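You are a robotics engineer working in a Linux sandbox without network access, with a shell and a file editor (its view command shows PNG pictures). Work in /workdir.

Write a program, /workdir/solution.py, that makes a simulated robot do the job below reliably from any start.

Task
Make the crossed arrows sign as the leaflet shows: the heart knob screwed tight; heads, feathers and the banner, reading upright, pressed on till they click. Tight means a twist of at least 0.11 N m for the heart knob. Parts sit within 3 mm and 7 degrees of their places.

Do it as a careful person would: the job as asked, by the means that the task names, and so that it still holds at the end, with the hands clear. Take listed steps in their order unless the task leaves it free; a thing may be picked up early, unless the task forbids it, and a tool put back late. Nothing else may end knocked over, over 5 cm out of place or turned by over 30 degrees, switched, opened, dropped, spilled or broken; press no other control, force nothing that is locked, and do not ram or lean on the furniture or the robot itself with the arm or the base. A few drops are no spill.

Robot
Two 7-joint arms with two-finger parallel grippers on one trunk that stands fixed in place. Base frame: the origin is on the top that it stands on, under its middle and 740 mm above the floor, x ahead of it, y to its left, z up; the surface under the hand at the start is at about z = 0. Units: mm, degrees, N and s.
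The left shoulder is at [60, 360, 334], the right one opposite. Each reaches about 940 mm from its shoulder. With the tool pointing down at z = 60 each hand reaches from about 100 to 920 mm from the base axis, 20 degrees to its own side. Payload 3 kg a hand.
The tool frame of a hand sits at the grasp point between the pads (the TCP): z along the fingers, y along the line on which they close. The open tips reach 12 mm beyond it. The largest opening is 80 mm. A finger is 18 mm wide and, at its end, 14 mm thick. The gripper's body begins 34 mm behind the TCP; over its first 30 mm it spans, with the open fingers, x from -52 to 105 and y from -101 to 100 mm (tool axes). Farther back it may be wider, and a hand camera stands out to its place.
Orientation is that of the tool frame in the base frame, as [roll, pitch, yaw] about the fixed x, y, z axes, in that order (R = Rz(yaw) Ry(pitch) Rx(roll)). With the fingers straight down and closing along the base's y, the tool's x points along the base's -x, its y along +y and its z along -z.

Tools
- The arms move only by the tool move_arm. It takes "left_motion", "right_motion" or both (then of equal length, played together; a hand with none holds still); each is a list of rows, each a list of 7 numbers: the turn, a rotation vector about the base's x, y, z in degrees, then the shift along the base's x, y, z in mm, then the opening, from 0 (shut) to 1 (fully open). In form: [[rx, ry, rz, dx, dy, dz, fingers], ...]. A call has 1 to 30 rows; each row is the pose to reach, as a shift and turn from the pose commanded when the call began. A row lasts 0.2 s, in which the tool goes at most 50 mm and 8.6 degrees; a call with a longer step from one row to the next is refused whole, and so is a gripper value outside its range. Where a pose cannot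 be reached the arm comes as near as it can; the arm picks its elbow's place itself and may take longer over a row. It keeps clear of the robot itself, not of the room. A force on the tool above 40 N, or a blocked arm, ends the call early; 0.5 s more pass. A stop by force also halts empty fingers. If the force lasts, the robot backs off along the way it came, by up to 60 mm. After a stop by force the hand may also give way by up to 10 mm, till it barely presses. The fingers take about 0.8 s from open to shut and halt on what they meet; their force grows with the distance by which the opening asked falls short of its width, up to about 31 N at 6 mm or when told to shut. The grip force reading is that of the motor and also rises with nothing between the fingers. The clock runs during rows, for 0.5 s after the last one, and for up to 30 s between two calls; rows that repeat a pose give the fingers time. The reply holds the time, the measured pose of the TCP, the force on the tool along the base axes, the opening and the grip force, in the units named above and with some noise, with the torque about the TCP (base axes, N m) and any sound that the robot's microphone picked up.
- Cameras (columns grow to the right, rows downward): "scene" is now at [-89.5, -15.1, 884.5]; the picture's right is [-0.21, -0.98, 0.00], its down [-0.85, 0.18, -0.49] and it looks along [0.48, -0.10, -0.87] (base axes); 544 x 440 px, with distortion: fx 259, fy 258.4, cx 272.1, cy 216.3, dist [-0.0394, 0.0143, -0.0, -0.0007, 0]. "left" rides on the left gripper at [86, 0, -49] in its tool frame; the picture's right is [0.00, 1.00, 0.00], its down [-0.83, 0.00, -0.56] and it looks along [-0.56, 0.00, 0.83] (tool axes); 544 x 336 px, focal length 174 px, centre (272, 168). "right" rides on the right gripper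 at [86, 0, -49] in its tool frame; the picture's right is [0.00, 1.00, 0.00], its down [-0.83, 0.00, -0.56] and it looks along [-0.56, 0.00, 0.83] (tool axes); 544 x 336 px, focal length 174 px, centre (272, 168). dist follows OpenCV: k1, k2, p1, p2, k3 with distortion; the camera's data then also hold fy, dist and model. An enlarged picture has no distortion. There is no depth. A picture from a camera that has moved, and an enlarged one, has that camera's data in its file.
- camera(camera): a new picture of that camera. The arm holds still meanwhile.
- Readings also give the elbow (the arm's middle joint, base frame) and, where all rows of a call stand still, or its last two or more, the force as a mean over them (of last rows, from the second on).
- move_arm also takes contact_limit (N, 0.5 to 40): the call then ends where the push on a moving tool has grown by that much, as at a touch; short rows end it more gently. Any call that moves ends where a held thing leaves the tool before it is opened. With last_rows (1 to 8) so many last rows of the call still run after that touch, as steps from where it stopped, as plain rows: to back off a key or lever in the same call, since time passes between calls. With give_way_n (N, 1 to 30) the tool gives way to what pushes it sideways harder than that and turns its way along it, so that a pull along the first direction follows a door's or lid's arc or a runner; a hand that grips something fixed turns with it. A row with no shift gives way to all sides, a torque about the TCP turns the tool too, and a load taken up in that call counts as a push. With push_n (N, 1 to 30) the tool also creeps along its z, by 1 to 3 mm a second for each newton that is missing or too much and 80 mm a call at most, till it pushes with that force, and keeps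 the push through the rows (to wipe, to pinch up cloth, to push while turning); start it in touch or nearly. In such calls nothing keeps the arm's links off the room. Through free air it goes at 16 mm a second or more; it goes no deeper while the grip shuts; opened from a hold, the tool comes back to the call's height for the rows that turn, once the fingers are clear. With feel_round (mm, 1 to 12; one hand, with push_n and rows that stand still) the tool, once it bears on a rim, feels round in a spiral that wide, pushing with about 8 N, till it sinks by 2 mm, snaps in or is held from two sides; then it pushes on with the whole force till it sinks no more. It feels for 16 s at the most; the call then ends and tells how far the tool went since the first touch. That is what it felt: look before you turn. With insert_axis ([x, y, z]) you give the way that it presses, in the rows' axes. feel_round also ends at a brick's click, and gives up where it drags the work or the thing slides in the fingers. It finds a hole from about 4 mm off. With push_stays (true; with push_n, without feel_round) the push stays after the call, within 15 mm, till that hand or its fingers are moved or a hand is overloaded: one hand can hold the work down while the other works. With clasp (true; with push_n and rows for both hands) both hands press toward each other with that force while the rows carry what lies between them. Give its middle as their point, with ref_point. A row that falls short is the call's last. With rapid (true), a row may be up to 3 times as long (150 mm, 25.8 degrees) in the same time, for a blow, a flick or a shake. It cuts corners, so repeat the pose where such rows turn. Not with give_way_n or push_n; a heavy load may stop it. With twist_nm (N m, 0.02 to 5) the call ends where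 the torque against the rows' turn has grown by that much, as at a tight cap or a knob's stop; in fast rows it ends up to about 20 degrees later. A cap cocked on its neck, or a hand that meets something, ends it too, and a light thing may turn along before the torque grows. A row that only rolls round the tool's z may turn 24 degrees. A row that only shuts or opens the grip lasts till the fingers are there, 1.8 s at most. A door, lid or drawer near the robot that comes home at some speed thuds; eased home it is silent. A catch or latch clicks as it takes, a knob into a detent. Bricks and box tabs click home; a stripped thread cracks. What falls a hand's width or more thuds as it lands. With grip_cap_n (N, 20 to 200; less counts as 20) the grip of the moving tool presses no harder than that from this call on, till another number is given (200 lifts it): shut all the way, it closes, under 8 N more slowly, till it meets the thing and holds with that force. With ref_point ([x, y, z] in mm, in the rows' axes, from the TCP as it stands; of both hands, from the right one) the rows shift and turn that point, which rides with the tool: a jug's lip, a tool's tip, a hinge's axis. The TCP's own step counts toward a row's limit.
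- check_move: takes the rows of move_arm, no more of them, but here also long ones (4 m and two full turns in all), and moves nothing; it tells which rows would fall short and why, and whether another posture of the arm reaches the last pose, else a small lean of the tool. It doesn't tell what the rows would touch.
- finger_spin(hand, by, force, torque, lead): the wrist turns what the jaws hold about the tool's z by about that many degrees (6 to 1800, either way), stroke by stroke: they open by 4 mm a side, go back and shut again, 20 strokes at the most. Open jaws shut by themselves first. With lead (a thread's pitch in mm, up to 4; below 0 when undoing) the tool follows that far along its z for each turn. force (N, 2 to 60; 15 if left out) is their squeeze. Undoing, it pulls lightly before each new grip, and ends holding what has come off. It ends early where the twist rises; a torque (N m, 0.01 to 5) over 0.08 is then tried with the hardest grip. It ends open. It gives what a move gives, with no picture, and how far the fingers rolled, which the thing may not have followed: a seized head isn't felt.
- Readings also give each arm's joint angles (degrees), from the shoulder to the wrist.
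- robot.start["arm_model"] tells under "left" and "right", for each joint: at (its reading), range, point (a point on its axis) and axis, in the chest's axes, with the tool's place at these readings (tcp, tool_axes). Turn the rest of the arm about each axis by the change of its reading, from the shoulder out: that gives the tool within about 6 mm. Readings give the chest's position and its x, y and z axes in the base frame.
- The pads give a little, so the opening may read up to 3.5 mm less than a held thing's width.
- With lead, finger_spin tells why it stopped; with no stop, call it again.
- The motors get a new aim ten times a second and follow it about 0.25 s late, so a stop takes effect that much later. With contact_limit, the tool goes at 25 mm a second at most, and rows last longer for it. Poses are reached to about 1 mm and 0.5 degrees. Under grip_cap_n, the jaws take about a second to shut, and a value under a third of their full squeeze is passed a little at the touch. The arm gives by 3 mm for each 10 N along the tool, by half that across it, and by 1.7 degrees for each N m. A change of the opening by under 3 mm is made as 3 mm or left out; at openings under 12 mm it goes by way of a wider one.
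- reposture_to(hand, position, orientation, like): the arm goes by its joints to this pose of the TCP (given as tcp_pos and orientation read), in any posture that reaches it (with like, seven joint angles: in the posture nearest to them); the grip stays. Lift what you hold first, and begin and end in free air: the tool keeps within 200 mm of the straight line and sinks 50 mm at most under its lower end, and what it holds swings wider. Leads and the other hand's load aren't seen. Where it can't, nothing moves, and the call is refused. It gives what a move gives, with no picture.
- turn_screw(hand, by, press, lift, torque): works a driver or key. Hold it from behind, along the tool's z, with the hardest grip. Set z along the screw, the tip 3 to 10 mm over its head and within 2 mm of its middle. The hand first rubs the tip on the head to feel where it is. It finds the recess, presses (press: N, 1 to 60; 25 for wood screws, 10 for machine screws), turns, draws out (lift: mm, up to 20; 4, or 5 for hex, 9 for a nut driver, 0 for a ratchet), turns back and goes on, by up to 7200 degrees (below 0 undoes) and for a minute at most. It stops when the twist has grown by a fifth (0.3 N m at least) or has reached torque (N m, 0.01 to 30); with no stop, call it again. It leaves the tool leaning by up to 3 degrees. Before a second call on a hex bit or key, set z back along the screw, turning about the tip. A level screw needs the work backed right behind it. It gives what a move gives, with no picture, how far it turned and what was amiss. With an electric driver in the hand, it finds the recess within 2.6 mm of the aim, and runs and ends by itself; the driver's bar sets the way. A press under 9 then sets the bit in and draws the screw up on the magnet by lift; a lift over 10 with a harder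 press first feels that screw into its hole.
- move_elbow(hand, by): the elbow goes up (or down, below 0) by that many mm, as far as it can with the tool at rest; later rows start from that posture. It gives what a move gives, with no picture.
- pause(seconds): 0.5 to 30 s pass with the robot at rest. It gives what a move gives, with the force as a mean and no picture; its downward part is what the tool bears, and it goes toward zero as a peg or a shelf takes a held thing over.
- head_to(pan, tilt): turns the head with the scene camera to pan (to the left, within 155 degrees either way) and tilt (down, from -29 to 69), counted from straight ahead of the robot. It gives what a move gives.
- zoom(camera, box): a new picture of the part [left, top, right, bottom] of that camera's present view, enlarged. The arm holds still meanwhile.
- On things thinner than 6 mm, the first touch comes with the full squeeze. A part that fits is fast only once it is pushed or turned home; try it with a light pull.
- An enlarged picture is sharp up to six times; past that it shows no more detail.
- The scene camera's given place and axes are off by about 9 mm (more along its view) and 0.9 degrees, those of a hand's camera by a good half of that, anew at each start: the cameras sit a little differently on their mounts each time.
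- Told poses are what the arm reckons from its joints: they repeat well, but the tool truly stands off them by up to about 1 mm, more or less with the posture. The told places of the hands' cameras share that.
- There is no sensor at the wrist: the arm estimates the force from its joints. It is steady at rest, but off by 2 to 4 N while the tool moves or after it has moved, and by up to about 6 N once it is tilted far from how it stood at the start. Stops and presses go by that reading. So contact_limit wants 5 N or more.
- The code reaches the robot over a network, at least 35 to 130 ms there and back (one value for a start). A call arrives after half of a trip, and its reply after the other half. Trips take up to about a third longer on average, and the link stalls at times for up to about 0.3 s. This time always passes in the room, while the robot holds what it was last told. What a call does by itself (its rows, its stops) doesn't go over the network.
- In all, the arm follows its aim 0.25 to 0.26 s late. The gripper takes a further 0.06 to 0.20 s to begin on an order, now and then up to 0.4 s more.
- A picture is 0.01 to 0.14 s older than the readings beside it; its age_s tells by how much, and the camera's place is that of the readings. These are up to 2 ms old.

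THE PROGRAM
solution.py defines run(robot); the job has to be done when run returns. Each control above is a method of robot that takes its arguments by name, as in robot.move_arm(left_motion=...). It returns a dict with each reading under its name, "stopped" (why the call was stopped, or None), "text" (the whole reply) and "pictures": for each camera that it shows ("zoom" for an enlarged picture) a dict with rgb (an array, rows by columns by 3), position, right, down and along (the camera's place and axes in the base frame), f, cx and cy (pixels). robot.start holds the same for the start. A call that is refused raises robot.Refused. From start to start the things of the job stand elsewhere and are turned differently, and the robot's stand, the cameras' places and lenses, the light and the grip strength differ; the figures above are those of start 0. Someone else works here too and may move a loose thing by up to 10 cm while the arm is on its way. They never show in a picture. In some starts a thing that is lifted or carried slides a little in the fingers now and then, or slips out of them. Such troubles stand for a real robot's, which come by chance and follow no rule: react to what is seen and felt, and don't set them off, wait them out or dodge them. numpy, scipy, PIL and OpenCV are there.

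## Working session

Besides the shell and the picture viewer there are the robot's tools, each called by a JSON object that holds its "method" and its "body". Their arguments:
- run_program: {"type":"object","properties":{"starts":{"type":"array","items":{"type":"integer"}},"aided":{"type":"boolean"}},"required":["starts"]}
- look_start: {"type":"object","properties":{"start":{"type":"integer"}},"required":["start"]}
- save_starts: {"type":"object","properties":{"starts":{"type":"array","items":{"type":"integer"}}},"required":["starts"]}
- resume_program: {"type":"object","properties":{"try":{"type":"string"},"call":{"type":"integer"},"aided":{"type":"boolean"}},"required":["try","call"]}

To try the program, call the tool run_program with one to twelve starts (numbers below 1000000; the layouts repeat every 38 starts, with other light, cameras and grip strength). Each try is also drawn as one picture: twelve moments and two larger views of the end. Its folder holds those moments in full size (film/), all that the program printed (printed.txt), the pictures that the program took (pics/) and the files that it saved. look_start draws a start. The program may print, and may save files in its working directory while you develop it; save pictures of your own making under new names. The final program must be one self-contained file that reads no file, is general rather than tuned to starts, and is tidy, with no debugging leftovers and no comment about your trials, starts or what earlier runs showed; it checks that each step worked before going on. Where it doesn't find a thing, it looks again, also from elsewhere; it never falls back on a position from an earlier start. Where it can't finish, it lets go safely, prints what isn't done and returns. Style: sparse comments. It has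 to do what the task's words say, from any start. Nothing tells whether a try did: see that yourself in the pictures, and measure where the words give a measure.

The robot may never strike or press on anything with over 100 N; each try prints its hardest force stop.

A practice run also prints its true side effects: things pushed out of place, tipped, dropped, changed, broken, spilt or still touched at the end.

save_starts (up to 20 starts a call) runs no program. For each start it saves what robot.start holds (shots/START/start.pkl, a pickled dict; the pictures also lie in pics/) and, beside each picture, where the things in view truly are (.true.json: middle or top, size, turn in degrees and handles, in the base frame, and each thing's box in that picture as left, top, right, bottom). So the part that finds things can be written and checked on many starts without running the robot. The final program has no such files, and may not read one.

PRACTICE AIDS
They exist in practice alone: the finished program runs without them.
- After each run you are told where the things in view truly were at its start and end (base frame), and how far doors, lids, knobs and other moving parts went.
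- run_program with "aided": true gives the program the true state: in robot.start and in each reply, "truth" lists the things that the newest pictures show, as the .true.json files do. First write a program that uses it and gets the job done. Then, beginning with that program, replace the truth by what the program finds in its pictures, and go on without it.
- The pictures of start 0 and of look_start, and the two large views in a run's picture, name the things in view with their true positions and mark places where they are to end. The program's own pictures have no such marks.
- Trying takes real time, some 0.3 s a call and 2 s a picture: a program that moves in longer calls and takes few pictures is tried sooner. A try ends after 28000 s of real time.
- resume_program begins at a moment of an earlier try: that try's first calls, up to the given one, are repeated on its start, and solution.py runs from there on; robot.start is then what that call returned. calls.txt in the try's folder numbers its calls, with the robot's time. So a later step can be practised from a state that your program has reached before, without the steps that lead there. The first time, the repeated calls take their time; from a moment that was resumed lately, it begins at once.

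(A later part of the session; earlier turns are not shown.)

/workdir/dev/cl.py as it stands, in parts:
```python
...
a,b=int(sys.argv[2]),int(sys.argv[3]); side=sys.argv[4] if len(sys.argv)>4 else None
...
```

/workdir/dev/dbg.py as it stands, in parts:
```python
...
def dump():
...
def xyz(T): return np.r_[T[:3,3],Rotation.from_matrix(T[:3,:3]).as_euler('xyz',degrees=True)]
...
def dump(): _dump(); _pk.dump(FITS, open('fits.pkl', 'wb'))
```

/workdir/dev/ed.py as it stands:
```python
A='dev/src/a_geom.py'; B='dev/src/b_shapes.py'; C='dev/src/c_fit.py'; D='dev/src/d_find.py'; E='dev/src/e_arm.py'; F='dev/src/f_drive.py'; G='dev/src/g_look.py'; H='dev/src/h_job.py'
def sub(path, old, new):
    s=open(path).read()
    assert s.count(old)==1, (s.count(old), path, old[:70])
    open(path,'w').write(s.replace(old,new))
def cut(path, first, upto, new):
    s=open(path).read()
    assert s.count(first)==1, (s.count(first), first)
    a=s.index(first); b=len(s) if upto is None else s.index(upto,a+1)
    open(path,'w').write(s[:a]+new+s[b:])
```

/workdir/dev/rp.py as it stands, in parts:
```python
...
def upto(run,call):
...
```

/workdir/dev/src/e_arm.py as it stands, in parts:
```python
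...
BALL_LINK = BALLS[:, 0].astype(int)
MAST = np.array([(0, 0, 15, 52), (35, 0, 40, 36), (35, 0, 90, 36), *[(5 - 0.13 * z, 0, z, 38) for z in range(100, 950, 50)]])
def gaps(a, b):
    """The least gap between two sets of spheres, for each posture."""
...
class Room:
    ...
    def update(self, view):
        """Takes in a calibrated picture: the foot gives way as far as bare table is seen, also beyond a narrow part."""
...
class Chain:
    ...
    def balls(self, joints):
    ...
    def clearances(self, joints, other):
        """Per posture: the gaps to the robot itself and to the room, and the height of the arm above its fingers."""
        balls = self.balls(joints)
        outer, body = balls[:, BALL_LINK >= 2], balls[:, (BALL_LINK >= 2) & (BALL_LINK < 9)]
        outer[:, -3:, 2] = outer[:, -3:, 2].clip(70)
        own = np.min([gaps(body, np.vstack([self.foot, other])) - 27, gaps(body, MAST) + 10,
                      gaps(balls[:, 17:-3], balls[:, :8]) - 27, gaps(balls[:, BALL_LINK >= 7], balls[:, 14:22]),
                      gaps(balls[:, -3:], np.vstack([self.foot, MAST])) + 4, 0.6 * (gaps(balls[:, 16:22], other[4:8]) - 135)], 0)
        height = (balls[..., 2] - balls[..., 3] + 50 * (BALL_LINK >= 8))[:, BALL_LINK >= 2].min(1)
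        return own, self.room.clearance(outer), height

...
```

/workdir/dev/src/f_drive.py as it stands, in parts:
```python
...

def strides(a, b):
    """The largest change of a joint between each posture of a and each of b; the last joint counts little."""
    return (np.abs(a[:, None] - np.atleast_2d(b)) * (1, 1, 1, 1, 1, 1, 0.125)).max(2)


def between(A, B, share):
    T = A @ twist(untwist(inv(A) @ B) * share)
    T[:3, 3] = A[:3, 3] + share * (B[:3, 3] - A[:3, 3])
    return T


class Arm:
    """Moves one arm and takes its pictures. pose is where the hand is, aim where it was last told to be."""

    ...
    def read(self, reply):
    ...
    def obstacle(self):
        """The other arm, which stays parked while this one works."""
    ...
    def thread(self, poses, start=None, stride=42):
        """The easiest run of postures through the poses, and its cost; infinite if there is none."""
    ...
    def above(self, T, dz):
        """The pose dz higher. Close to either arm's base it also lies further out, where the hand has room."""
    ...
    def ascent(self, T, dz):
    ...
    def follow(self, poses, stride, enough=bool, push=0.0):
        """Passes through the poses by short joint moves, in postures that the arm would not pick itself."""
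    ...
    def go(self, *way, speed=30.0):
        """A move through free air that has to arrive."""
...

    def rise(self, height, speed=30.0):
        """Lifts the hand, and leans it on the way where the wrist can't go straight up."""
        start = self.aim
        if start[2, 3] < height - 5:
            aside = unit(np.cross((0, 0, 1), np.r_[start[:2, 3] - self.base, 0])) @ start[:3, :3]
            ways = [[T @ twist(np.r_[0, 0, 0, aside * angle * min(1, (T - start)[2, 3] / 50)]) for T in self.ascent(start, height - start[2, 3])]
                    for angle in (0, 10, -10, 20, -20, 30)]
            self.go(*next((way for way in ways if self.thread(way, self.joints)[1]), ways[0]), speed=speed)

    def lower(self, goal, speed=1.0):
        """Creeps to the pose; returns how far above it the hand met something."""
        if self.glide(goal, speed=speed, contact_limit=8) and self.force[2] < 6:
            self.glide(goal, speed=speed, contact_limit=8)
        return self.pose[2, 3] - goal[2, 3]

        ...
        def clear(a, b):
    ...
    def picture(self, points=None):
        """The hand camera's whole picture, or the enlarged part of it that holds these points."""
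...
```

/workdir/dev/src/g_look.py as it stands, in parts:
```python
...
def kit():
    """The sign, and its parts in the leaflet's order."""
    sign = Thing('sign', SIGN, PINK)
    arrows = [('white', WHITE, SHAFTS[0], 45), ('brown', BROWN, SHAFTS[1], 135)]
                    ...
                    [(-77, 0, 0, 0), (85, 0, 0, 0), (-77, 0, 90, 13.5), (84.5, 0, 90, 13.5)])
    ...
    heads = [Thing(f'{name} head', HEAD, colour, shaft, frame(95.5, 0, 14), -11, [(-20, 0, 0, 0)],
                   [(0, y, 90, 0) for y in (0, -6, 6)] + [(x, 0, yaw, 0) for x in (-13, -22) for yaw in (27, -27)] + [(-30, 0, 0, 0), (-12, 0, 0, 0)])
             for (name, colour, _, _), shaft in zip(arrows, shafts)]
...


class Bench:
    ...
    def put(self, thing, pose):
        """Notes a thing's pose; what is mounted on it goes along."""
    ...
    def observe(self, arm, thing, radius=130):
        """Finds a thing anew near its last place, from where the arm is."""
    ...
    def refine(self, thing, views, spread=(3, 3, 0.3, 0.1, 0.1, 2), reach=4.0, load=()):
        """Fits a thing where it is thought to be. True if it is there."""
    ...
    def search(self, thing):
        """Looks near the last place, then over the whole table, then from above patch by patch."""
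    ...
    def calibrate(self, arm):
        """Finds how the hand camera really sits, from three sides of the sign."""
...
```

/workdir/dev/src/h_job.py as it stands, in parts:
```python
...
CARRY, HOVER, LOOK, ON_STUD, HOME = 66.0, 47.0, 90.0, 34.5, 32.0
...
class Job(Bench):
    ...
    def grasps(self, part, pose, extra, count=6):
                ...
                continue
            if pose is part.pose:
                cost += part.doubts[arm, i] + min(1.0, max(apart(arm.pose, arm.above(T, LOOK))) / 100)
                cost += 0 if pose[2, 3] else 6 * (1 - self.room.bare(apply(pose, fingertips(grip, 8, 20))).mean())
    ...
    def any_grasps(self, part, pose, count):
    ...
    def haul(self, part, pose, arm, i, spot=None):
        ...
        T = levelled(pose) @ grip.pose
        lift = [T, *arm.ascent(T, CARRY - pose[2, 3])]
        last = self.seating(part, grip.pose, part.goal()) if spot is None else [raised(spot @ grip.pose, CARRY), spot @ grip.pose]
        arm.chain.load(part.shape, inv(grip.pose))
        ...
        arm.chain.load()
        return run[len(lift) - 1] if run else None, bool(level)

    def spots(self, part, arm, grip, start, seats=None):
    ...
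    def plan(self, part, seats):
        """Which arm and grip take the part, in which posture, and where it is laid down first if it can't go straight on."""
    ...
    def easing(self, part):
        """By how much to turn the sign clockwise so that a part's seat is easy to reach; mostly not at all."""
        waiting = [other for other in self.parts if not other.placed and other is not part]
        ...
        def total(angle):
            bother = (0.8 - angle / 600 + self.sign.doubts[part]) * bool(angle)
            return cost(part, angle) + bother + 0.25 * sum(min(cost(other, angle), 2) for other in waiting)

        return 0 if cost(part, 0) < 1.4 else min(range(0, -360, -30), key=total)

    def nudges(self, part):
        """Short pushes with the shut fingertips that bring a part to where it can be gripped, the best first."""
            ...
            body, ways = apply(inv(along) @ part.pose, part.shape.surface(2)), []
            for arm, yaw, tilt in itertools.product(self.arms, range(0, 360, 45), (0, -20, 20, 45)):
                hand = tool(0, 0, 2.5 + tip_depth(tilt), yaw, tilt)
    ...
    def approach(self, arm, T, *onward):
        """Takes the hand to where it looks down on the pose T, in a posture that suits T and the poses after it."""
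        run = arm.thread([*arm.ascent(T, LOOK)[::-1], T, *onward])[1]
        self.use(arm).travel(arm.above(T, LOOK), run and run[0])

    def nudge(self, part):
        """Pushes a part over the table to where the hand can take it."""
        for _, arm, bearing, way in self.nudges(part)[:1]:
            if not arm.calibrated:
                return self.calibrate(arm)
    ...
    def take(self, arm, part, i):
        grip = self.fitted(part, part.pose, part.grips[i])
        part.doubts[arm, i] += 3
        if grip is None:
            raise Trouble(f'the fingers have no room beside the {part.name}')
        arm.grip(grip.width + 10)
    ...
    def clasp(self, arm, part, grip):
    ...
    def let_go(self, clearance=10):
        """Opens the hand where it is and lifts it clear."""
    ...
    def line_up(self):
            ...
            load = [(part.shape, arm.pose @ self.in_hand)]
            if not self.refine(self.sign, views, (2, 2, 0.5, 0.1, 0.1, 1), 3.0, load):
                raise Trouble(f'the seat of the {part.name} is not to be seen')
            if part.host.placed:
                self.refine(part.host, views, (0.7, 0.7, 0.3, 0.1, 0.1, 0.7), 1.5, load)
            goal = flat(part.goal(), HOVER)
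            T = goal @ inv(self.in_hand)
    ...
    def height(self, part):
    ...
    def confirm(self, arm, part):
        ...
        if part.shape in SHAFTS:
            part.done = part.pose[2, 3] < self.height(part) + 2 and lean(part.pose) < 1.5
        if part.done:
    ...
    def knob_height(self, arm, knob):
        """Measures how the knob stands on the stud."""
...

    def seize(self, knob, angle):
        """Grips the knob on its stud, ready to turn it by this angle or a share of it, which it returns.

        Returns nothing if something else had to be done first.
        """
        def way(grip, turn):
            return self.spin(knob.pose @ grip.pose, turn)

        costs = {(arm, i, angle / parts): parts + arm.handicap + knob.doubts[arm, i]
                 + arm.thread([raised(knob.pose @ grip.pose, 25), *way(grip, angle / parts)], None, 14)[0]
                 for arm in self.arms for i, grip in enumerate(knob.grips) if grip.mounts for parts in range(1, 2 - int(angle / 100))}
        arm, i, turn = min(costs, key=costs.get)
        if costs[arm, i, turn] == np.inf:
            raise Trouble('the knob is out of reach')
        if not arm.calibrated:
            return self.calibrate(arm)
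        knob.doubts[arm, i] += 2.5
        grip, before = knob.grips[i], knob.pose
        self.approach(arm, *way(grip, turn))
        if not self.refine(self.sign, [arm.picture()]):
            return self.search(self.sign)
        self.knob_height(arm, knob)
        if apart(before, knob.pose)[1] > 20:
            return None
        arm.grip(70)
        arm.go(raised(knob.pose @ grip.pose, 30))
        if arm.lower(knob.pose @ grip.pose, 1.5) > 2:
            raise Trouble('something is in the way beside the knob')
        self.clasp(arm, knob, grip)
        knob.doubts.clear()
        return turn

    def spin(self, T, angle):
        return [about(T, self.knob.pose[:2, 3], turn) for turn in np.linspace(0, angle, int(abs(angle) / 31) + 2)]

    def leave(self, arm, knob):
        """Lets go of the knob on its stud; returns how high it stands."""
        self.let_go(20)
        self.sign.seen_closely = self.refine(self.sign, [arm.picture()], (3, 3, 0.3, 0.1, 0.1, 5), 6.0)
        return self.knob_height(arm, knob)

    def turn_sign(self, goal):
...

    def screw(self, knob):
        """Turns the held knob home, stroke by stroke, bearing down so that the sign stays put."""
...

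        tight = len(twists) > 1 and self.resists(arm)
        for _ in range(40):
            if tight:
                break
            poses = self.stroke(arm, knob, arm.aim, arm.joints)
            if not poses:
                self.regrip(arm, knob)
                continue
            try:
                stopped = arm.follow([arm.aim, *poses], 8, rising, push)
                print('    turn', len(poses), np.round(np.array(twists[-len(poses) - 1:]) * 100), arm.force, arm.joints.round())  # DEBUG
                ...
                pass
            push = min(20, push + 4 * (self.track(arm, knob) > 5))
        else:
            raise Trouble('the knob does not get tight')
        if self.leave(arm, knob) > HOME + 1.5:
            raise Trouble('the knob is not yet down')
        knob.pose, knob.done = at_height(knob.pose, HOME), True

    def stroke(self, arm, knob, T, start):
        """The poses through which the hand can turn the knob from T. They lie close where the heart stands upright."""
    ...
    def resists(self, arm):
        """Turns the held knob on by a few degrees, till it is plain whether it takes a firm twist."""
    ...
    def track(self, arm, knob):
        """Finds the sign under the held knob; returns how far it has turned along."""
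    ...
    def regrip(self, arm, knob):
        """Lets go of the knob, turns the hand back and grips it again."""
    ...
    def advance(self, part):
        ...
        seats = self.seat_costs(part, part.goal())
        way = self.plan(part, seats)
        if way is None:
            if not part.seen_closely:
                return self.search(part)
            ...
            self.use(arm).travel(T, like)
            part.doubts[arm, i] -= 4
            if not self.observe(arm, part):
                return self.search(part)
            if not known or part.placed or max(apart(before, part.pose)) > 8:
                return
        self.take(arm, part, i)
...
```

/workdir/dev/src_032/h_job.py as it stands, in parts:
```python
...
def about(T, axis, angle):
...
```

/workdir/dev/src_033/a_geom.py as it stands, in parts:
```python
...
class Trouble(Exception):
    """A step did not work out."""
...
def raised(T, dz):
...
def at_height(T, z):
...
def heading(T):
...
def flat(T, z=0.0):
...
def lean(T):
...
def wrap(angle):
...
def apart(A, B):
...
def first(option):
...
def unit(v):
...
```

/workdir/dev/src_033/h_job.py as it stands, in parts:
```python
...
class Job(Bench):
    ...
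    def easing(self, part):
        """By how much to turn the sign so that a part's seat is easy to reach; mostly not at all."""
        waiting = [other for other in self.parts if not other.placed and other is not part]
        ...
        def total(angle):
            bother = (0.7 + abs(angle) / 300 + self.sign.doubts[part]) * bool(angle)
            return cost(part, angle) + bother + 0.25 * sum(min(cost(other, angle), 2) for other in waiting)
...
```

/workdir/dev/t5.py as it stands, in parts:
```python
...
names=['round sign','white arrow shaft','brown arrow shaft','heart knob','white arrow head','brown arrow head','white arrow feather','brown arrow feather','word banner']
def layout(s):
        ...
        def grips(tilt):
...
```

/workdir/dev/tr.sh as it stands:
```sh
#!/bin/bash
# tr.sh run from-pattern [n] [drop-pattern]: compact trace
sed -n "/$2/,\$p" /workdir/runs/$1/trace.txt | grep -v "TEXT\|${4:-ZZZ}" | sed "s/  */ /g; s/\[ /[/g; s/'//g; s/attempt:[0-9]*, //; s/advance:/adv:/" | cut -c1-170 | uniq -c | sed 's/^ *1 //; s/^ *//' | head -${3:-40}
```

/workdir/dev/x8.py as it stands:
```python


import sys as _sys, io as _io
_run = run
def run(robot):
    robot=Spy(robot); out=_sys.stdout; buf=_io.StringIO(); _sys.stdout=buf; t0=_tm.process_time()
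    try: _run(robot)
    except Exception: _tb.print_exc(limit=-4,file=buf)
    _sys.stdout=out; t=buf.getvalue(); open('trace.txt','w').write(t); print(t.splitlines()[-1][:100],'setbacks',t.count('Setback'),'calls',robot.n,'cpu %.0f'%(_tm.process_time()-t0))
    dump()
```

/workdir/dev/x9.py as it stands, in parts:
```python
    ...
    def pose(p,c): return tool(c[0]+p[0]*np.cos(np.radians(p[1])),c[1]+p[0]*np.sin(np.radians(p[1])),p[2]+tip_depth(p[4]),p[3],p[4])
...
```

```bash
cd /workdir; python3 dev/cl.py 034_start89 414 462 | grep -v "camera\|zoom" | cut -c1-150 | uniq -f1; cd dev; cat > t62.py <<'EOF'
from rp import *
run,call=sys.argv[1],int(sys.argv[2])
job,g,L,fr=upto(run,call)
globals().update({k:v for k,v in g.items() if not k.startswith('__')})
f=fr['advance']; part=f['part']; a=f['arm']
print(xyz(part.pose),a.other.joints,a.other.parked)
print('any',[(round(c,1),x.side,i,part.grips[i].tilt,xyz(part.grips[i].pose)[[0,1,5]]) for c,x,i in job.any_grasps(part,part.pose,8)])
ob=a.obstacle()
for n,(name,kw,r) in enumerate(L):
    if n>=call-6 and n<call+190 and name=='reposture_to' and kw['hand']==a.side and kw['position'][2]<85:
        q=np.array(kw['like']); B=a.chain.balls(q[None])[0][:-3]
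        d=norm(B[:,None,:3]-ob[None,:,:3],axis=-1)-B[:,None,3]-ob[None,:,3]; d[BALL_LINK[:-3]<2]=999
        i,j=np.unravel_index(d.argmin(),d.shape)
        print(n,'REF' if isinstance(r,str) else 'ok ',np.round(kw['position']),np.round(kw['orientation']),round(d.min()),i,j)
pickle.dump((job.room.table,job.room.foot,job.room.wall,job.sign.pose,[q.pose for q in job.parts],[a.parked for a in job.arms]),open(f'/tmp/st_{run}.pkl','wb'))
EOF
python3 t62.py 034_start89 427 | cut -c1-600 | awk '{k=$2$3$4$5$6$7$8$9$10$11$12; if(k!=p) print; p=k}' | head -50
```

```text
414 repo r t536   | 370.5 -35.9 170.2 | -180 -0 -30 | q 38 -1 8 147 0 34 -104 | F 2 -2 2 w80.0  
419 repo r t541   | 260.0 281.9 106.4 | 180 27 -44 | q 30 46 42 107 -6 29 -71 | F 1 -2 2 w80.0  
422 move r t545 2  | 260.2 281.6 106.4 | 180 27 -43 | q 30 46 43 107 -6 29 -71 | F 1 -2 1 w56.1  
423 check_move  every row is in reach
424 move r t547 5  | 184.4 297.6 44.9 | 180 27 -43 | q 40 52 38 107 -9 20 -66 | F 1 -1 3 w56.1  
426 check_move  right hand would fall short: row 1 (row 1: the arm would meet the robot's body; short by 3.0 mm and 0.0 degrees; no clear posture reac
427 reposture_to REFUSED it found no way there; nothing moved
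433 check_move  every row is in reach
434 move r t551 11  | 252.3 263.0 104.5 | 180 27 -43 | q 27 45 44 112 -7 27 -71 | F 0 0 1 w56.1  
435 move r t554 2  | 252.1 263.0 104.2 | 180 27 -43 | q 27 45 44 112 -7 27 -71 | F 0 0 1 w52.9  
436 check_move  right hand would fall short: row 2 (row 2: the arm would meet the robot's body; short by 8.0 mm and 0.0 degrees; no clear posture reac
437 repo r t555   | 246.7 264.9 98.6 | 180 26 -47 | q 30 44 42 112 -7 24 -67 | F 1 -1 2 w52.9  
438 repo r t556   | 234.6 269.5 89.0 | 180 24 -55 | q 34 43 38 114 -10 19 -54 | F 2 -1 1 w52.9  
439 repo r t558   | 222.8 273.3 78.0 | 180 22 -63 | q 41 42 32 114 -14 16 -40 | F 1 -2 1 w52.9  
440 repo r t559   | 211.4 277.8 67.4 | -180 20 -70 | q 46 42 28 114 -20 14 -26 | F 1 -1 2 w52.9  
441 repo r t560   | 198.8 284.5 58.3 | 180 20 -70 | q 48 44 27 112 -21 14 -24 | F 2 -2 0 w52.9  
442 repo r t560   | 186.7 290.8 48.7 | 180 20 -70 | q 52 44 24 111 -18 12 -25 | F 0 -2 1 w52.9  
443 reposture_to REFUSED it found no way there; nothing moved
450 check_move  every row is in reach
451 move r t564 11  | 248.7 257.5 104.7 | 180 20 -70 | q 38 37 32 117 -15 17 -33 | F -0 -1 2 w52.9  
452 move r t567 2  | 248.6 257.5 104.4 | 180 20 -70 | q 39 37 32 117 -15 17 -33 | F -0 -1 2 w52.9  
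453 check_move  every row is in reach
454 move r t569 5  | 183.2 292.5 46.0 | 180 27 -70 | q 49 47 28 114 -16 4 -29 | F 3 -1 4 w52.9  
455 check_move  every row is in reach
456 move r t570 1  | 183.4 292.3 46.2 | 180 27 -70 | q 49 46 28 114 -16 4 -29 | F 3 -1 4 w52.9  
457 check_move  every row is in reach
458 move r t573 11  | 248.6 256.7 103.5 | 180 27 -70 | q 32 40 38 120 -15 9 -36 | F 0 -1 2 w52.9  
459 move r t576 2  | 248.4 256.9 103.5 | 180 27 -70 | q 32 40 38 120 -15 9 -36 | F -0 -1 2 w56.1  
460 check_move  right hand would fall short: row 2 (row 2: the arm would meet the robot's body; short by 5.0 mm and 0.0 degrees; no clear posture reac
461 repo r t578   | 242.2 260.8 96.7 | -180 26 -65 | q 32 41 39 118 -17 12 -39 | F 0 -2 2 w56.1  
462 repo r t578   | 230.5 270.2 84.7 | -180 23 -56 | q 32 45 40 113 -20 19 -46 | F 2 -0 2 w56.1  
[178.3 286.2   0.    0.    0.  -70.3] [-14.9 -41.7  -0.6 146.5  -0.5  75.1 -15.2] [-14.9 -41.7  -0.6 146.5  -0.5  75.  -15.2]
any [(np.float64(5.6), 'right', 138, -20, array([-12. ,   0.3,  -0. ])), (np.float64(6.0), 'right', 139, -27, array([-12. ,   0.3,  -0. ])), (np.float64(6.4), 'right', 68, -20, array([-14.8,   3.6,  27. ])), (np.float64(6.7), 'right', 97, -27, array([-22. ,  -0.1,  27. ])), (np.float64(7.9), 'right', 69, -27, array([-14.8,   3.6,  27. ])), (np.float64(8.3), 'right', 129, 45, array([-12. ,   0.1, 180. ])), (np.float64(9.3), 'left', 129, 45, array([-12. ,   0.1, 180. ]))]
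427 REF [177. 301.  41.] [180.  27. -43.] 33 39 49
439 ok  [223. 273.  78.] [180.  22. -63.] 78 20 1
440 ok  [211. 278.  67.] [180.  20. -70.] 60 29 49
441 ok  [199. 284.  58.] [180.  20. -70.] 49 29 49
442 ok  [187. 291.  49.] [180.  20. -70.] 39 29 49
443 REF [180. 294.  44.] [180.  20. -70.] 35 29 49
462 ok  [231. 270.  85.] [-180.   23.  -55.] 90 20 1
463 ok  [219. 279.  72.] [-180.   21.  -46.] 74 39 49
464 ok  [205. 287.  61.] [180.  20. -43.] 56 39 49
465 ok  [190. 295.  50.] [180.  20. -43.] 40 39 49
466 REF [183. 298.  44.] [180.  20. -43.] 32 39 49
479 ok  [223. 281.  77.] [180.  25. -43.] 83 39 49
480 ok  [211. 287.  67.] [180.  27. -43.] 70 39 49
481 ok  [198. 294.  58.] [180.  27. -43.] 55 39 49
482 ok  [185. 300.  49.] [180.  27. -43.] 40 39 49
483 REF [178. 303.  45.] [180.  27. -43.] 33 39 49
494 REF [177. 301.  41.] [180.  27. -43.] 33 39 49
500 ok  [231. 270.  85.] [180.  23. -58.] 94 39 49
501 ok  [217. 275.  72.] [180.  21. -67.] 70 29 49
502 ok  [202. 282.  61.] [180.  20. -70.] 52 29 49
503 ok  [188. 290.  50.] [180.  20. -70.] 40 29 49
504 REF [180. 294.  44.] [180.  20. -70.] 35 29 49
522 REF [175. 298.  41.] [-180.   27.  -70.] 33 42 48
539 ok  [217. 275.  73.] [-180.  -45.  110.] 73 20 1
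540 ok  [203. 282.  61.] [180. -45. 110.] 62 40 48
541 ok  [188. 290.  50.] [180. -45. 110.] 46 40 48
542 REF [181. 294.  45.] [180. -45. 110.] 38 40 48
556 REF [183. 287.  41.] [ 180.  -45. -160.] 33 29 48
```

```bash
cd /workdir; dev/tr.sh 034_start132 "grip white shaft" 32 | tail -22; echo; dev/tr.sh 034_start89 "grip brown shaft" 32 | tail -24; python3 dev/cl.py 034_start87 455 463 | grep -v "camera\|zoom" | cut -c1-130
```

```text
off [0.2 -0.3 0.2 -0.1 -0.1 0.3]
short 0.11 [0.3 -2.1 0.7] [0.2 -0.4 0.4 0.1 -0.1 0.2] 150.0
push [1.8 -0.3 7.9] [0.5 -0.2 0.5 0.1 0.1 0.1]
fit sign [0.3 0.2 -0.3 -0. -0.1 0. ] 0.93
fit white shaft [-0.3 -0.2 1.8 -1.7 0.6 -0.4] 0.92
fit sign [0.6 0. -0.2 -0. 0. 0. ] 0.89
fit sign [-0.1 0. -0.1 -0. 0.1 -0. ] 0.87
fit white shaft [0.7 0.3 -2.2 -0.2 -0.7 0.1] 0.91
press 0.20000000000000284 [-2.6 3.7 8.2]
fit sign [0. -0.1 0.2 -0. 0.1 0. ] 0.87
fit white shaft [0. -0.2 0.3 -0.5 0.1 0. ] 0.94
Setback: the white shaft is not pressed home.
at 112 [adv:1874, press:1687]
fit sign [0.1 -0.3 -0.5 0. -0. -0.3] 0.89
fit sign [-0.2 0. -0.5 0.1 -0. 0.3] 0.86
fit white shaft [-0.3 0.1 0.2 1.8 -0.1 -0.1] 0.81
press 0.29999999999999716 [-0.3 1.1 9.3]
fit sign [-0.2 0.3 -0.4 0.1 -0. -0. ] 0.87
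fit white shaft [0.1 0.1 0.2 0.2 -0.2 0. ] 0.86
== brown shaft call 133
saw brown shaft [461.3 -248.2 0. 0. 0. -102.3] 0.79 0.97
fit brown shaft [-0.4 -0.1 -0.1 -0. 0.1 0. ] 0.97

short 0.81 [-0.9 -1. -0.6] [-0.6 0.1 -0.3 -0. -0.1 0.1] 139.2
push [-2.3 1.4 7. ] [-0.8 -0.1 0.6 -0. -0.2 0.1]
fit sign [0.1 -0.1 -0.5 0. 0.2 0. ] 0.9
fit brown shaft [-0.2 -0.7 0.1 -1.9 -0.6 -0.2] 0.86
fit sign [0.3 -0.1 0. 0.1 -0.1 0. ] 0.88
fit sign [0.1 0.1 0. 0.1 -0. -0. ] 0.9
fit brown shaft [-0.3 0.1 0.1 -0. 0.7 0.1] 0.89
press 0.20000000000000284 [-1.9 2.2 11.8]
fit sign [0.1 -0.1 -0.2 0. -0. -0. ] 0.88
fit brown shaft [0.1 -0.2 -0.1 -0.7 0. 0. ] 0.92
Setback: the brown shaft is not pressed home.
at 122 [adv:1874, press:1687]
fit sign [-0.4 -0. -0.4 -0. 0. 0.1] 0.92
fit sign [0.1 0. -0.4 -0. 0.1 -0.1] 0.93
fit brown shaft [0. 0.4 -0.8 0.8 -0.2 -0. ] 0.9
press 0.5 [-1.4 2.3 10.4]
fit sign [-0.1 -0. -0.2 -0. 0.1 0. ] 0.92
fit brown shaft [0. -0. 0.2 0.2 0.2 -0. ] 0.89
Setback: the brown shaft is not pressed home.
at 143 [adv:1874, press:1687]
fit sign [-0.2 0.2 -0.5 -0. 0.1 0. ] 0.86
aslant brown shaft [-0.4 -0.5 18.4 3.1 -0.8 134.7] 0.92
aslant brown shaft [-0.4 -0.6 18.2 3.1 -0.7 134.7] 0.93
fit sign [0.2 -0.4 -0. -0. -0. 0. ] 0.9
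455 repo r t613   | 343.2 -445.4 80.9 | 180 -0 50 | q 92 55 -83 166 87 54 59 | F -1 2 1 w69.5  
456 repo r t614   | 343.3 -446.0 76.7 | 180 0 50 | q 91 52 -82 166 87 52 59 | F -1 1 0 w69.5  
457 repo r t615   | 343.0 -445.8 73.0 | 180 -0 50 | q 90 50 -81 166 87 50 58 | F 0 0 0 w69.5  
458 repo r t616   | 343.3 -445.6 68.6 | 180 -0 50 | q 88 48 -79 165 87 47 58 | F 0 -0 2 w69.5  
459 repo r t617   | 342.7 -445.5 64.2 | 180 -0 50 | q 86 46 -78 165 87 44 58 | F 0 0 1 w69.5  
460 repo r t618   | 342.6 -445.4 59.9 | 180 -0 50 | q 84 44 -76 165 87 42 57 | F 1 0 -0 w69.5  
461 repo r t619   | 342.7 -445.4 58.2 | 180 -0 50 | q 84 43 -75 165 88 41 57 | F 0 0 2 w69.5  
462 move r t621 2  | 342.5 -445.3 58.2 | 180 -0 50 | q 84 43 -75 165 88 41 57 | F -0 0 1 w42.3  
463 move r t622 2  | 342.5 -445.4 58.2 | 180 -0 50 | q 84 43 -75 165 88 41 57 | F 1 2 1 w53.3  
```

```bash
cd /workdir; for s in 148 117 118 95; do echo "## $s"; grep -B3 -A5 "no longer lies" runs/034_start$s/trace.txt | grep -v " at [0-9]" | sed 's/  */ /g' | cut -c1-110; done; echo; grep -B7 -A6 "not to be seen" runs/034_start118/trace.txt | sed 's/  */ /g' | cut -c1-110;  python3 dev/cl.py 034_start148 556 566 | cut -c1-130
```

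```text
## 148
 saw heart knob [ 360.6 -521.7 0. 0. 0. -103.9] 0.99 0.97
 saw heart knob [ 360.2 -521.8 0. 0. 0. -103.8] 0.99 0.98
 fit heart knob [-0.3 3.7 0.1 0. -0. 5.1] 0.49
Setback: the heart knob no longer lies as it did.
 saw heart knob [ 405.7 -471.8 0. 0. 0. -94.8] 0.99 1.0
 saw heart knob [ 406.7 -473.4 0. 0. 0. -94.8] 0.99 1.0
 fit heart knob [ 0.1 0.1 -0.5 -0. 0. 0. ] 1.0
 grip heart knob right 7 42.5 [ 0.2 -0.4 0.2 -0.1 0.2 0.2] [ 0.9 0.7 -0.6] [ 91. -37. -125. 151. -80. 30. -91.
## 117
 saw banner [ 249.7 -711.7 0. 0. 0. -179.9] 0.54 0.98
 saw banner [ 248.9 -711.3 0. 0. 0. -179.9] 0.75 0.7
 fit banner [-0.3 -3.8 0.1 -0. 0. -2.7] 0.11
Setback: the banner no longer lies as it did.
 saw banner [ 159. -677. 0. 0. 0. -174.5] 0.68 1.0
 saw banner [ 158.5 -678.7 0. 0. 0. -174.3] 0.74 1.0
 fit banner [ 0.2 -0.1 -0.4 0. -0.1 -0. ] 1.0
 grip banner right 0 27.1 [ 0.1 -0. 0.1 -0.1 -0.1 0.1] [ 1.3 -1.4 1.7] [ 2. 39. -54. 155. 89. 30. 40.]
## 118
 mount left [ 2.5 1.6 10.2 -0.5 0.2 -0.1] 0.4
 saw white shaft [444.2 199.9 0. 0. 0. -82. ] 0.85 0.95
 fit white shaft [-0.7 0.5 -0.1 -0. 0. -1.1] 0.38
Setback: the white shaft no longer lies as it did.
 saw white shaft [382.9 230.9 0. 0. 0. -84.6] 0.86 0.87
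 saw white shaft [382.8 231. 0. 0. 0. -84.5] 0.89 0.98
 fit white shaft [-0.4 0.1 0.1 0. 0. 0. ] 0.95
 grip white shaft left 14 15.0 [ 0.2 0.1 -0.4 0.1 -0.1 0.1] [ 0.6 -1. 1.6] [ 20. 20. 1. 160. -15. 1. -49.]
## 95
 turned -120 -120 True knob 1.5 -> 1.7
 saw brown feather [ 163.2 -716.8 0. 0. 0. 81.6] 0.98 1.0
 fit brown feather [ 3.5 3.9 -0. -0. 0. 4.1] 0.17
Setback: the brown feather no longer lies as it did.
 saw brown feather [ 134.3 -661.6 0. 0. 0. 91.2] 0.91 0.93
 saw brown feather [ 134.1 -661.7 0. 0. 0. 91.2] 0.96 0.99
 fit brown feather [ 0.1 -0.1 -0.3 -0. 0.1 0. ] 1.0
 grip brown feather right 7 43.0 [-0.2 0.1 -0.6 0. 0.1 -0.1] [-2.2 -1.7 3.4] [ 8. 41. -58. 159. 95. 35. -51.]

 fit sign [ 0.8 -1.8 0. -0. -0.1 -0.7] 0.82
 held [-0.2 0.1 -0.7 -0.1 -0.6 -0.1] 0.93
 fit sign [-0.1 0. 0.1 0. -0.1 -0. ] 0.82
 fit white shaft [-0.1 0.2 0. -0. 0. -0.1] 0.74
 off [ 0.8 1.1 18.3 -0.1 -0.6 0.5]
 held [ 0.1 0.2 -0.6 -0.1 -0.7 -0.1] 0.94
 fit sign [-1.3 -0.3 0.6 -0. -0.1 0.2] 0.42
Setback: the seat of the white feather is not to be seen.
 at 526 ['advance:1902', 'attach:1628', 'line_up:1597']
 saw white feather [240.8 119. 0. 0. 0. -52.8] 0.98 0.98
 fit white feather [ 0.1 0.1 -0.4 0. 0. -0. ] 0.98
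 grip white feather right 7 42.9 [ 0.2 -0.2 0.4 -0. -0.3 0.1] [-0.1 1. 1.2] [ 66. 30. 2. 133. -3. 16. -56.]
 fit sign [ 0.7 0.8 -0.5 0. -0. 0. ] 0.82
 held [-0.3 0.1 -0.7 -0. -0.3 0.3] 0.85
556 repo r t847   | 296.3 -351.1 59.7 | -180 0 -41 | q -141 -16 128 160 -125 -16 -25 | F -2 3 14 w42.1  
557 repo r t849   | 298.0 -354.5 59.2 | 180 0 -86 | q -143 -17 129 160 -126 -16 22 | F -1 0 12 w42.1  
558 repo r t851   | 296.6 -358.2 59.1 | -180 0 -131 | q -140 -17 124 162 -120 -17 58 | F 0 1 20 w42.1  
559 repo r t853   | 293.5 -359.8 59.1 | 180 0 -176 | q -136 -18 119 164 -114 -17 95 | F -2 2 25 w42.1  
560 camera right 
561 repo r t854   | 293.8 -359.9 59.1 | -180 0 -176 | q -135 -18 119 164 -114 -17 95 | F 2 1 4 w42.1 stopped (right hand): the for
562 move r t856 2  | 293.7 -359.7 59.1 | -180 0 -176 | q -135 -18 119 164 -113 -17 95 | F 2 -0 0 w78.4  
563 repo r t859   | 294.6 -358.4 59.3 | 180 0 -108 | q -140 -17 125 161 -122 -16 37 | F 0 0 -1 w78.4  
564 repo r t861   | 295.8 -357.2 59.6 | 180 0 -41 | q -140 -17 126 160 -124 -16 -27 | F 2 1 -1 w78.4  
565 repo r t864   | 297.3 -355.2 60.0 | 180 0 27 | q -142 -16 130 159 -129 -16 -88 | F 1 0 -1 w78.4  
566 repo r t866   | 298.6 -354.8 60.4 | -180 0 94 | q -147 -16 136 158 -135 -15 -149 | F 1 1 -1 w78.4  
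```

```bash
cd /workdir/dev; python3 t57.py 034_start87 90 | cut -c1-200; python3 t57.py 034_start95 470 | cut -c1-200;  python3 t57.py 034_start95 550 | cut -c1-200
```

```text
<function run at 0x7f38a59a2160> right [  23.7    5.3  -23.1  173.2   50.4    2.4 -187.5] [ 323.4 -428.2   54.8 -179.9   -0.5  -42.1] 20.0 [ 61. 147.  78.] reposture_to 
[ 323.6 -428.    63.3] nearest 46 [  69.    7.  -67.  173.   55.    7. -191.] [ 21. 150.  87.] nearest ok 46.0
[ 323.6 -428.    80.3] nearest 74 [  98.   30.  -88.  171.   77.   31. -203.] [ 23. 158. 104.] nearest ok 74.0
[ 323.6 -428.    97.3] nearest 80 [ 104.   56.  -89.  171.   85.   57. -204.] [ 23. 166. 121.] nearest ok 80.0
[ 323.6 -428.   114.3] nearest 81 [ 98. -24. -99. 153. 131. -32.  83.] [ 43. 173. 138.] nearest ok 81.0
[ 323.6 -428.   122.8] nearest 83 [ 106.   81.  -91.  172.   88.   81. -203.] [ 10. 177. 146.] nearest ok 83.0
<function run at 0x7fa9604b9da0> right [ -0.8   6.    0.5 164.1  -1.   10.1 -27.3] [ 410.1 -361.1   68.3 -180.    -0.2 -152.1] 20.0 [ 51. 104.  91.] reposture_to 
[ 410.2 -361.1   76.8] nearest 2 [ -3.   4.   2. 164.  -1.  12. -27.] [ 51. 108. 100.] nearest ok 2.0
[ 410.2 -361.1   93.8] nearest 68 [-69.  -0.  68. 165.  -0.  15. -28.] [ 51. 115. 117.] nearest ok 68.0
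[ 410.2 -361.1  110.8] nearest 10 [ -1.  -4.   0. 165.  -0.  19. -28.] [ 51. 123. 134.] nearest ok 10.0
[ 410.2 -361.1  127.8] nearest 14 [ -0.  -8.   0. 165.  -0.  23. -28.] [ 51. 130. 151.] nearest ok 14.0
[ 410.2 -361.1  136.3] nearest 16 [  1. -10.  -1. 165.  -1.  24. -27.] [ 51. 134. 159.] nearest ok 16.0
<function run at 0x7f56439e5da0> right [  45.   -10.3  -66.1  173.   -40.5   14.5 -190.1] [ 346.4 -401.5   88.   180.    -0.1   28.9] 9.15 [ 13. 144. 111.] reposture_to 
[ 346.5 -401.8   85.9] nearest 2 [  47.  -10.  -68.  173.  -40.   14. -190.] [ 12. 143. 109.] nearest ok 2.0
[ 346.5 -401.8   81.6] nearest 6 [  51.   -8.  -71.  173.  -38.   12. -191.] [  9. 141. 105.] nearest ok 6.0
[ 346.5 -401.8   77.3] nearest 13 [  58.   -6.  -78.  173.  -37.   10. -192.] [  4. 139. 100.] nearest ok 13.0
[ 346.5 -401.8   73. ] nearest 23 [  68.   -5.  -87.  173.  -35.    9. -194.] [ -4. 137.  96.] nearest ok 74.0
[ 346.5 -401.8   68.7] nearest 36 [  72.  -25. -102.  167.  -75.   26. -166.] [-30. 135.  92.] nearest ok 72.0
[ 346.5 -401.8   64.4] nearest 38 [  74.  -26. -104.  167.  -77.   26. -165.] [-29. 133.  87.] nearest ok 70.0
```

```bash
cd /workdir; cat > /tmp/e3.py <<'EOF'
exec(open('dev/ed.py').read())
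sub(E, "        own = np.min([gaps(body, np.vstack([self.foot, other])) - 27, gaps(body, MAST) + 10,\n",
       "        own = np.min([gaps(body, np.vstack([self.foot, other])) - 27, gaps(body, other[-6:]) - 41, gaps(body, MAST) + 10,\n")
cut(F, 'def strides(', 'def between(', '''def strides(a, b):
    """The largest change of a joint between each posture of a and each of b.

    The last joint counts little, and so do the first and third where they cancel out under an upright upper arm.
    """
    a, b = a[:, None], np.atleast_2d(b)
    change = np.abs(a - b)
    shoulder, net = change[..., [0, 2]].max(2), np.abs(a[..., 0] + a[..., 2] - b[:, 0] - b[:, 2])
    shoulder = net.clip(shoulder * np.minimum(1, 0.2 + (np.abs(a[..., 1]) + np.abs(b[:, 1])) / 15), shoulder)
    return np.maximum(shoulder, (change * (0, 1, 0, 1, 1, 1, 0.125)).max(2))


''')
cut(F, '    def rise(self', '    def lower(self', '''    def rise(self, height, speed=30.0):
        """Lifts the hand; where the arm can't go straight up, it also moves outward or leans on the way."""
        start = self.aim
        outward = unit(np.r_[start[:2, 3] - self.base, 0])

        def way(mm, degrees):
            swerve = np.r_[outward * mm @ start[:3, :3], np.cross((0, 0, degrees), outward) @ start[:3, :3]]
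            return [T @ twist(swerve * min(1, (T - start)[2, 3] / 50)) for T in self.ascent(start, height - start[2, 3])]

        if start[2, 3] < height - 5:
            ways = [way(*swerve) for swerve in ((0, 0), (35, 0), (0, -10), (0, 10), (70, 0), (0, -20), (0, 20))]
            self.go(*next((way for way in ways if self.thread(way, self.joints, 30)[1]), ways[0]), speed=speed)

''')
# haul from looking height
sub(H, '''        lift = [T, *arm.ascent(T, CARRY - pose[2, 3])]
''', '''        lift = [arm.above(T, LOOK), arm.above(T, 45), T, *arm.ascent(T, CARRY - pose[2, 3])]
''')
sub(H, "        return run[len(lift) - 1] if run else None, bool(level)\n", "        return run and run[0], bool(level)\n")
sub(H, "        run = arm.thread([*arm.ascent(T, LOOK)[::-1], T, *onward])[1]\n", "        run = arm.thread([*arm.ascent(T, LOOK)[::-1], T, *onward], None, 30)[1]\n")
sub(H, '''            part.doubts[arm, i] -= 4
''', '''            astray = strides(like[None], arm.joints)[0, 0] > 50
            part.doubts[arm, i] -= 2 if astray else 4
''')
sub(H, "            if not known or part.placed or max(apart(before, part.pose)) > 8:\n", "            if not known or astray or part.placed or max(apart(before, part.pose)) > 8:\n")
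# repeated failures to take: push it elsewhere
sub(H, '''        part.doubts[arm, i] += 3
        if grip is None:''', '''        part.doubts[arm, i] += 3
        part.doubts[arm] += 1
        if grip is None:''')
sub(H, "cost += part.doubts[arm, i] + min(1.0,", "cost += part.doubts[arm, i] + part.doubts[arm] + min(1.0,")
sub(H, '''        way = self.plan(part, seats)
        if way is None:
''', '''        stuck = sum(part.doubts[arm] for arm in self.arms) > 2 + 2 * part.doubts['nudges']
        way = None if stuck else self.plan(part, seats)
        if way is None:
''')
sub(H, '''        for _, arm, bearing, way in self.nudges(part)[:1]:
''', '''        part.doubts['nudges'] += 1
        for _, arm, bearing, way in self.nudges(part)[:1]:
''')
# shafts: roll is hard to see
sub(H, "part.done = part.pose[2, 3] < self.height(part) + 2 and lean(part.pose) < 1.5", "part.done = part.pose[2, 3] < self.height(part) + 3 and abs(part.pose[2, 0]) < 0.025")
sub(H, '''            if not self.refine(self.sign, views, (2, 2, 0.5, 0.1, 0.1, 1), 3.0, load):
                raise Trouble(f'the seat of the {part.name} is not to be seen')
            if part.host.placed:
                self.refine(part.host, views, (0.7, 0.7, 0.3, 0.1, 0.1, 0.7), 1.5, load)
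''', '''            seen = self.refine(self.sign, views, (2, 2, 0.5, 0.1, 0.1, 1), 3.0, load)
            if not (part.host.placed and self.refine(part.host, views, (0.7, 0.7, 0.3, 0.1, 0.1, 0.7), 1.5, load) or seen):
                raise Trouble(f'the seat of the {part.name} is not to be seen')
''')
# turning the sign: lifted, either way
sub(H, '''        """By how much to turn the sign clockwise so that a part's seat is easy to reach; mostly not at all."""''',
 '''        """By how much to turn the sign so that a part's seat is easy to reach; mostly not at all."""''')
sub(H, "bother = (0.8 - angle / 600 + self.sign.doubts[part]) * bool(angle)", "bother = (0.7 + abs(angle) / 300 + self.sign.doubts[part]) * bool(angle)")
sub(H, "min(range(0, -360, -30), key=total)", "min(sorted(range(-180, 180, 30), key=abs), key=total)")
cut(H, '    def seize(self', '    def screw(self', '''    def seize(self, knob, angle):
        """Grips the knob on its stud, ready to turn it by this angle or a share of it, which it returns.

        Returns nothing if something else had to be done first.
        """
        def cost(arm, i, turn):
            T = knob.pose @ knob.grips[i].pose
            ease = arm.thread([*arm.ascent(T, LOOK)[::-1], *self.spin(T, turn)], None, 22)[0]
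            return ease + angle / turn + arm.handicap + knob.doubts[arm, i]

        mounting = [i for i, grip in enumerate(knob.grips) if grip.mounts]
        costs = {way: cost(*way) for way in itertools.product(self.arms, mounting, angle / np.arange(1, 2 + abs(angle) // 70))}
        arm, i, turn = min(costs, key=costs.get)
        if costs[arm, i, turn] == np.inf:
            raise Trouble('the knob is out of reach')
        if not arm.calibrated:
            return self.calibrate(arm)
        knob.doubts[arm, i] += 2.5
        grip, before = knob.grips[i], knob.pose
        self.approach(arm, *self.spin(knob.pose @ grip.pose, turn))
        if not self.refine(self.sign, [arm.picture()]):
            return self.search(self.sign)
        self.knob_height(arm, knob)
        if apart(before, knob.pose)[1] > 20:
            return None
        arm.grip(70)
        arm.go(raised(knob.pose @ grip.pose, 30))
        if arm.lower(knob.pose @ grip.pose, 1.5) > 2:
            raise Trouble('something is in the way beside the knob')
        self.clasp(arm, knob, grip)
        return turn

    def spin(self, T, angle):
        return [about(T, self.knob.pose[:2, 3], turn) for turn in np.linspace(0, angle, int(abs(angle) / 31) + 2)]

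    def turn_sign(self, goal):
        """Turns the whole sign to this heading by its tight knob, just clear of the table so that the knob takes no twist."""
        sign, knob = self.sign, self.knob
        for _ in range(5):
            if not sign.seen_closely:
                self.search(sign)
            angle = wrap(goal - heading(sign.pose))
            if abs(angle) < 15:
                return knob.doubts.clear()
            turn = self.seize(knob, angle)
            if not turn:
                continue
            arm, sign.seen_closely = self.held[0], False
            twist = heading(inv(sign.pose) @ knob.pose)  # DEBUG
            before, poses = arm.pose, self.spin(raised(arm.aim, 6), turn)
            while len(poses) > 1 and arm.thread(poses, arm.joints, 25)[1] is None:
                poses.pop()
            try:
                arm.follow(poses, 12)
                print('   lifted', arm.force, arm.pose[2, 3] - before[2, 3], arm.width, len(poses))  # DEBUG
                arm.lower(at_height(arm.aim, before[2, 3]), 1.5)
            finally:
                self.put(sign, flat(arm.pose @ inv(before) @ sign.pose))
            self.let_go(20)
            expected = sign.pose  # DEBUG
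            self.observe(arm, sign)
            print('   turned', round(angle), round(turn), sign.seen_closely, xyz(inv(expected) @ sign.pose), 'knob was %.1f' % twist)  # DEBUG

''')
sub(H, '''        tight = len(twists) > 1 and self.resists(arm)
        for _ in range(40):
            if tight:
                break
            poses = self.stroke(arm, knob, arm.aim, arm.joints)
''', '''        tight = len(twists) > 1 and self.resists(arm)
        for _ in range(40):
            push = min(20, push + 4 * (self.track(arm, knob) > 5))
            if tight:
                break
            poses = self.stroke(arm, knob, arm.aim, arm.joints)
            if not poses:
                self.regrip(arm, knob)
                poses = self.stroke(arm, knob, arm.aim, arm.joints)
''')
sub(H, '''            if not poses:
                self.regrip(arm, knob)
                continue
''', '')
sub(H, '''                pass
            push = min(20, push + 4 * (self.track(arm, knob) > 5))
''', '''                pass
''')
sub(H, '''        if self.leave(arm, knob) > HOME + 1.5:
''', '''        self.let_go(20)
        self.sign.seen_closely = self.refine(self.sign, [arm.picture()])
        if self.knob_height(arm, knob) > HOME + 1.5:
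''')
sub(H, '''        knob.pose, knob.done = at_height(knob.pose, HOME), True
''', '''        knob.pose, knob.done = at_height(knob.pose, HOME), True
        knob.doubts.clear()
''')
EOF
python3 /tmp/e3.py && dev/mk.sh dev/x8.py && sed -n '/def screw/,/def stroke/p' dev/src/h_job.py; cd dev; (python3 t19.py 13 3 4 34 > /tmp/o1.txt 2>&1 &) ; python3 t19.py 11 15 19 18 ; sleep 20; cat /tmp/o1.txt
```

```text
    def screw(self, knob):
        """Turns the held knob home, stroke by stroke, bearing down so that the sign stays put."""
        arm, push, twists = self.held[0], 10, self.twists

        def rising():
            twists.append(arm.moment[2])
            last = twists[-2:] - np.median(twists)
            return last[-1] > 0.26 or last.mean() > 0.17 or arm.pose[2, 3] < 52

        tight = len(twists) > 1 and self.resists(arm)
        for _ in range(40):
            push = min(20, push + 4 * (self.track(arm, knob) > 5))
            if tight:
                break
            poses = self.stroke(arm, knob, arm.aim, arm.joints)
            if not poses:
                self.regrip(arm, knob)
                poses = self.stroke(arm, knob, arm.aim, arm.joints)
            try:
                stopped = arm.follow([arm.aim, *poses], 8, rising, push)
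                print('    turn', len(poses), np.round(np.array(twists[-len(poses) - 1:]) * 100), arm.force, arm.joints.round())  # DEBUG
                tight = stopped and self.resists(arm)
            except Trouble:
                pass
        else:
            raise Trouble('the knob does not get tight')
        self.let_go(20)
        self.sign.seen_closely = self.refine(self.sign, [arm.picture()])
        if self.knob_height(arm, knob) > HOME + 1.5:
            raise Trouble('the knob is not yet down')
        knob.pose, knob.done = at_height(knob.pose, HOME), True
        knob.doubts.clear()

    def stroke(self, arm, knob, T, start):
11 sign [ 339 -441  -87] lrelay0 r ? r r lrelay-10 r rrelay0!4 75s
15 sign [ 356 -336  -88] l r r ? l l r rrelay0!13 75s
19 sign [ 344 -394 -104] l r rrelay-10 rrelay0 r l r SHIFT 11s
18 sign [263 -32  78] lrelay0 l r l l r lrelay-10 l 18s
13 sign [360  11   3] r l l r DRAG(179,286) r l r 6s
3 sign [ 381 -510  -85] r r r rrelay45 lrelay-20 r r r 16s
4 sign [325 -47 -88] r l rrelay45 r r r r r 13s
34 sign [ 295 -353  139] l rrelay0 rrelay0 SHIFT rrelay0 l ? rrelay0 64s
```

```bash
cd /workdir/dev; cat t54.py; time python3 t54.py 13,4
```

```text
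from t19 import *
for s,k in [tuple(map(int,a.split(','))) for a in sys.argv[1:]]:
    b,T=setup(s)
    for p in b.parts[:k]: mount(b,p)
    p=b.parts[k]; t=time.time(); print(s,p.name,xyz(p.pose)[[0,1,5]])
    seats=b.seat_costs(p,p.goal())
    print(' direct',[(round(c,1),a.side[0],i) for c,a,i in b.grasps(p,p.pose,seats)[:5]])
    A=b.any_grasps(p,p.pose,5); print(' any',[(round(c,1),a.side[0],i,p.grips[i].tilt) for c,a,i in A[:5]],'%.0fs'%(time.time()-t))
    for c,a,i in A[:2]:
        print('  haul',b.haul(p,p.pose,a,i,frame(300,-300)),[xyz(x)[[0,1,5]] for x in itertools.islice(b.spots(p,a,p.grips[i],p.pose,seats),2)])
    t=time.time(); print(' nudges',[(round(c,1),a.side[0],be,xyz(w[0]).round(),round(apart(w[0],w[-1])[0])) for c,a,be,w in b.nudges(p)[:3]],'%.0fs'%(time.time()-t))
13 brown head [179. 286. -70.]
 direct []
 any [] 2s
 nudges [] 13s
real	0m16.624s
user	0m16.720s
sys	0m0.068s
```

```bash
cd /workdir; cat > /tmp/e4.py <<'EOF'
exec(open('dev/ed.py').read())
sub(H, "range(0, 360, 45), (0, -20, 20, 45)):", "range(0, 360, 45), (0, -27, 20, 48)):")
sub(G, "for x in (-13, -22) for yaw in (27, -27)]", "for x in (2, -13, -22) for yaw in (27, -27)]")
EOF
python3 /tmp/e4.py; cd dev; cat > t63.py <<'EOF'
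from t5 import *
out=[]
for s in range(38):
    T=layout(s)
    for n in names[1:]:
        if n in T:
            c=np.array(T[n]['centre'][:2]); d=min(norm(c-(60,360)),norm(c-(60,-360))); m=norm(c)
            if d<200 or m<170: out.append((int(min(d,m+30)),s,n.replace(' arrow',''),c.astype(int).tolist()))
for o in sorted(out): print(*o,end='; ')
EOF
python3 t63.py; echo; python3 t54.py 13,4
```

```text
123 20 white shaft [179, -392]; 125 4 heart knob [185, -368]; 127 37 white shaft [110, 243]; 128 3 white head [142, -459]; 134 3 brown head [154, -264]; 135 20 brown head [135, -247]; 138 35 white head [160, -456]; 140 13 brown head [179, 286]; 143 12 white head [67, -217]; 143 31 white head [170, -268]; 144 0 white head [196, -312]; 147 33 white shaft [112, -36]; 159 29 brown shaft [182, -258]; 160 2 brown head [107, -207]; 161 2 heart knob [163, -485]; 163 24 white head [115, -514]; 164 35 white feather [124, -208]; 165 18 white head [164, -231]; 165 31 brown head [203, 276]; 170 10 heart knob [230, -361]; 174 12 white feather [109, 95]; 178 5 heart knob [234, -401]; 179 4 brown head [135, 64]; 179 17 brown feather [118, -190]; 180 12 word banner [146, -201]; 183 32 heart knob [234, -301]; 188 11 white feather [100, -176]; 193 1 white head [253, -376]; 193 27 brown head [160, -34]; 193 27 white shaft [165, 198]; 195 5 brown head [187, 212]; 195 10 brown shaft [210, -235]; 197 23 white shaft [167, 12]; 197 27 white head [255, -393]; 198 36 brown shaft [249, -422]; 
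13 brown head [179. 286. -70.]
 direct []
 any [(np.float64(4.5), 'r', 69, -27), (np.float64(6.6), 'r', 68, -20), (np.float64(7.4), 'l', 67, -10)] 2s
  haul (array([ 26.69,  43.1 ,  44.22, 113.59,  -5.17,  25.87, -72.12]), True) [array([280., 240., -70.]), array([240., 240., -25.])]
  haul (array([ 26.74,  43.92,  45.07, 111.51, -20.13,  30.48, -58.75]), True) [array([280., 240., -70.]), array([240., 240., -25.])]
 nudges [] 14s
```

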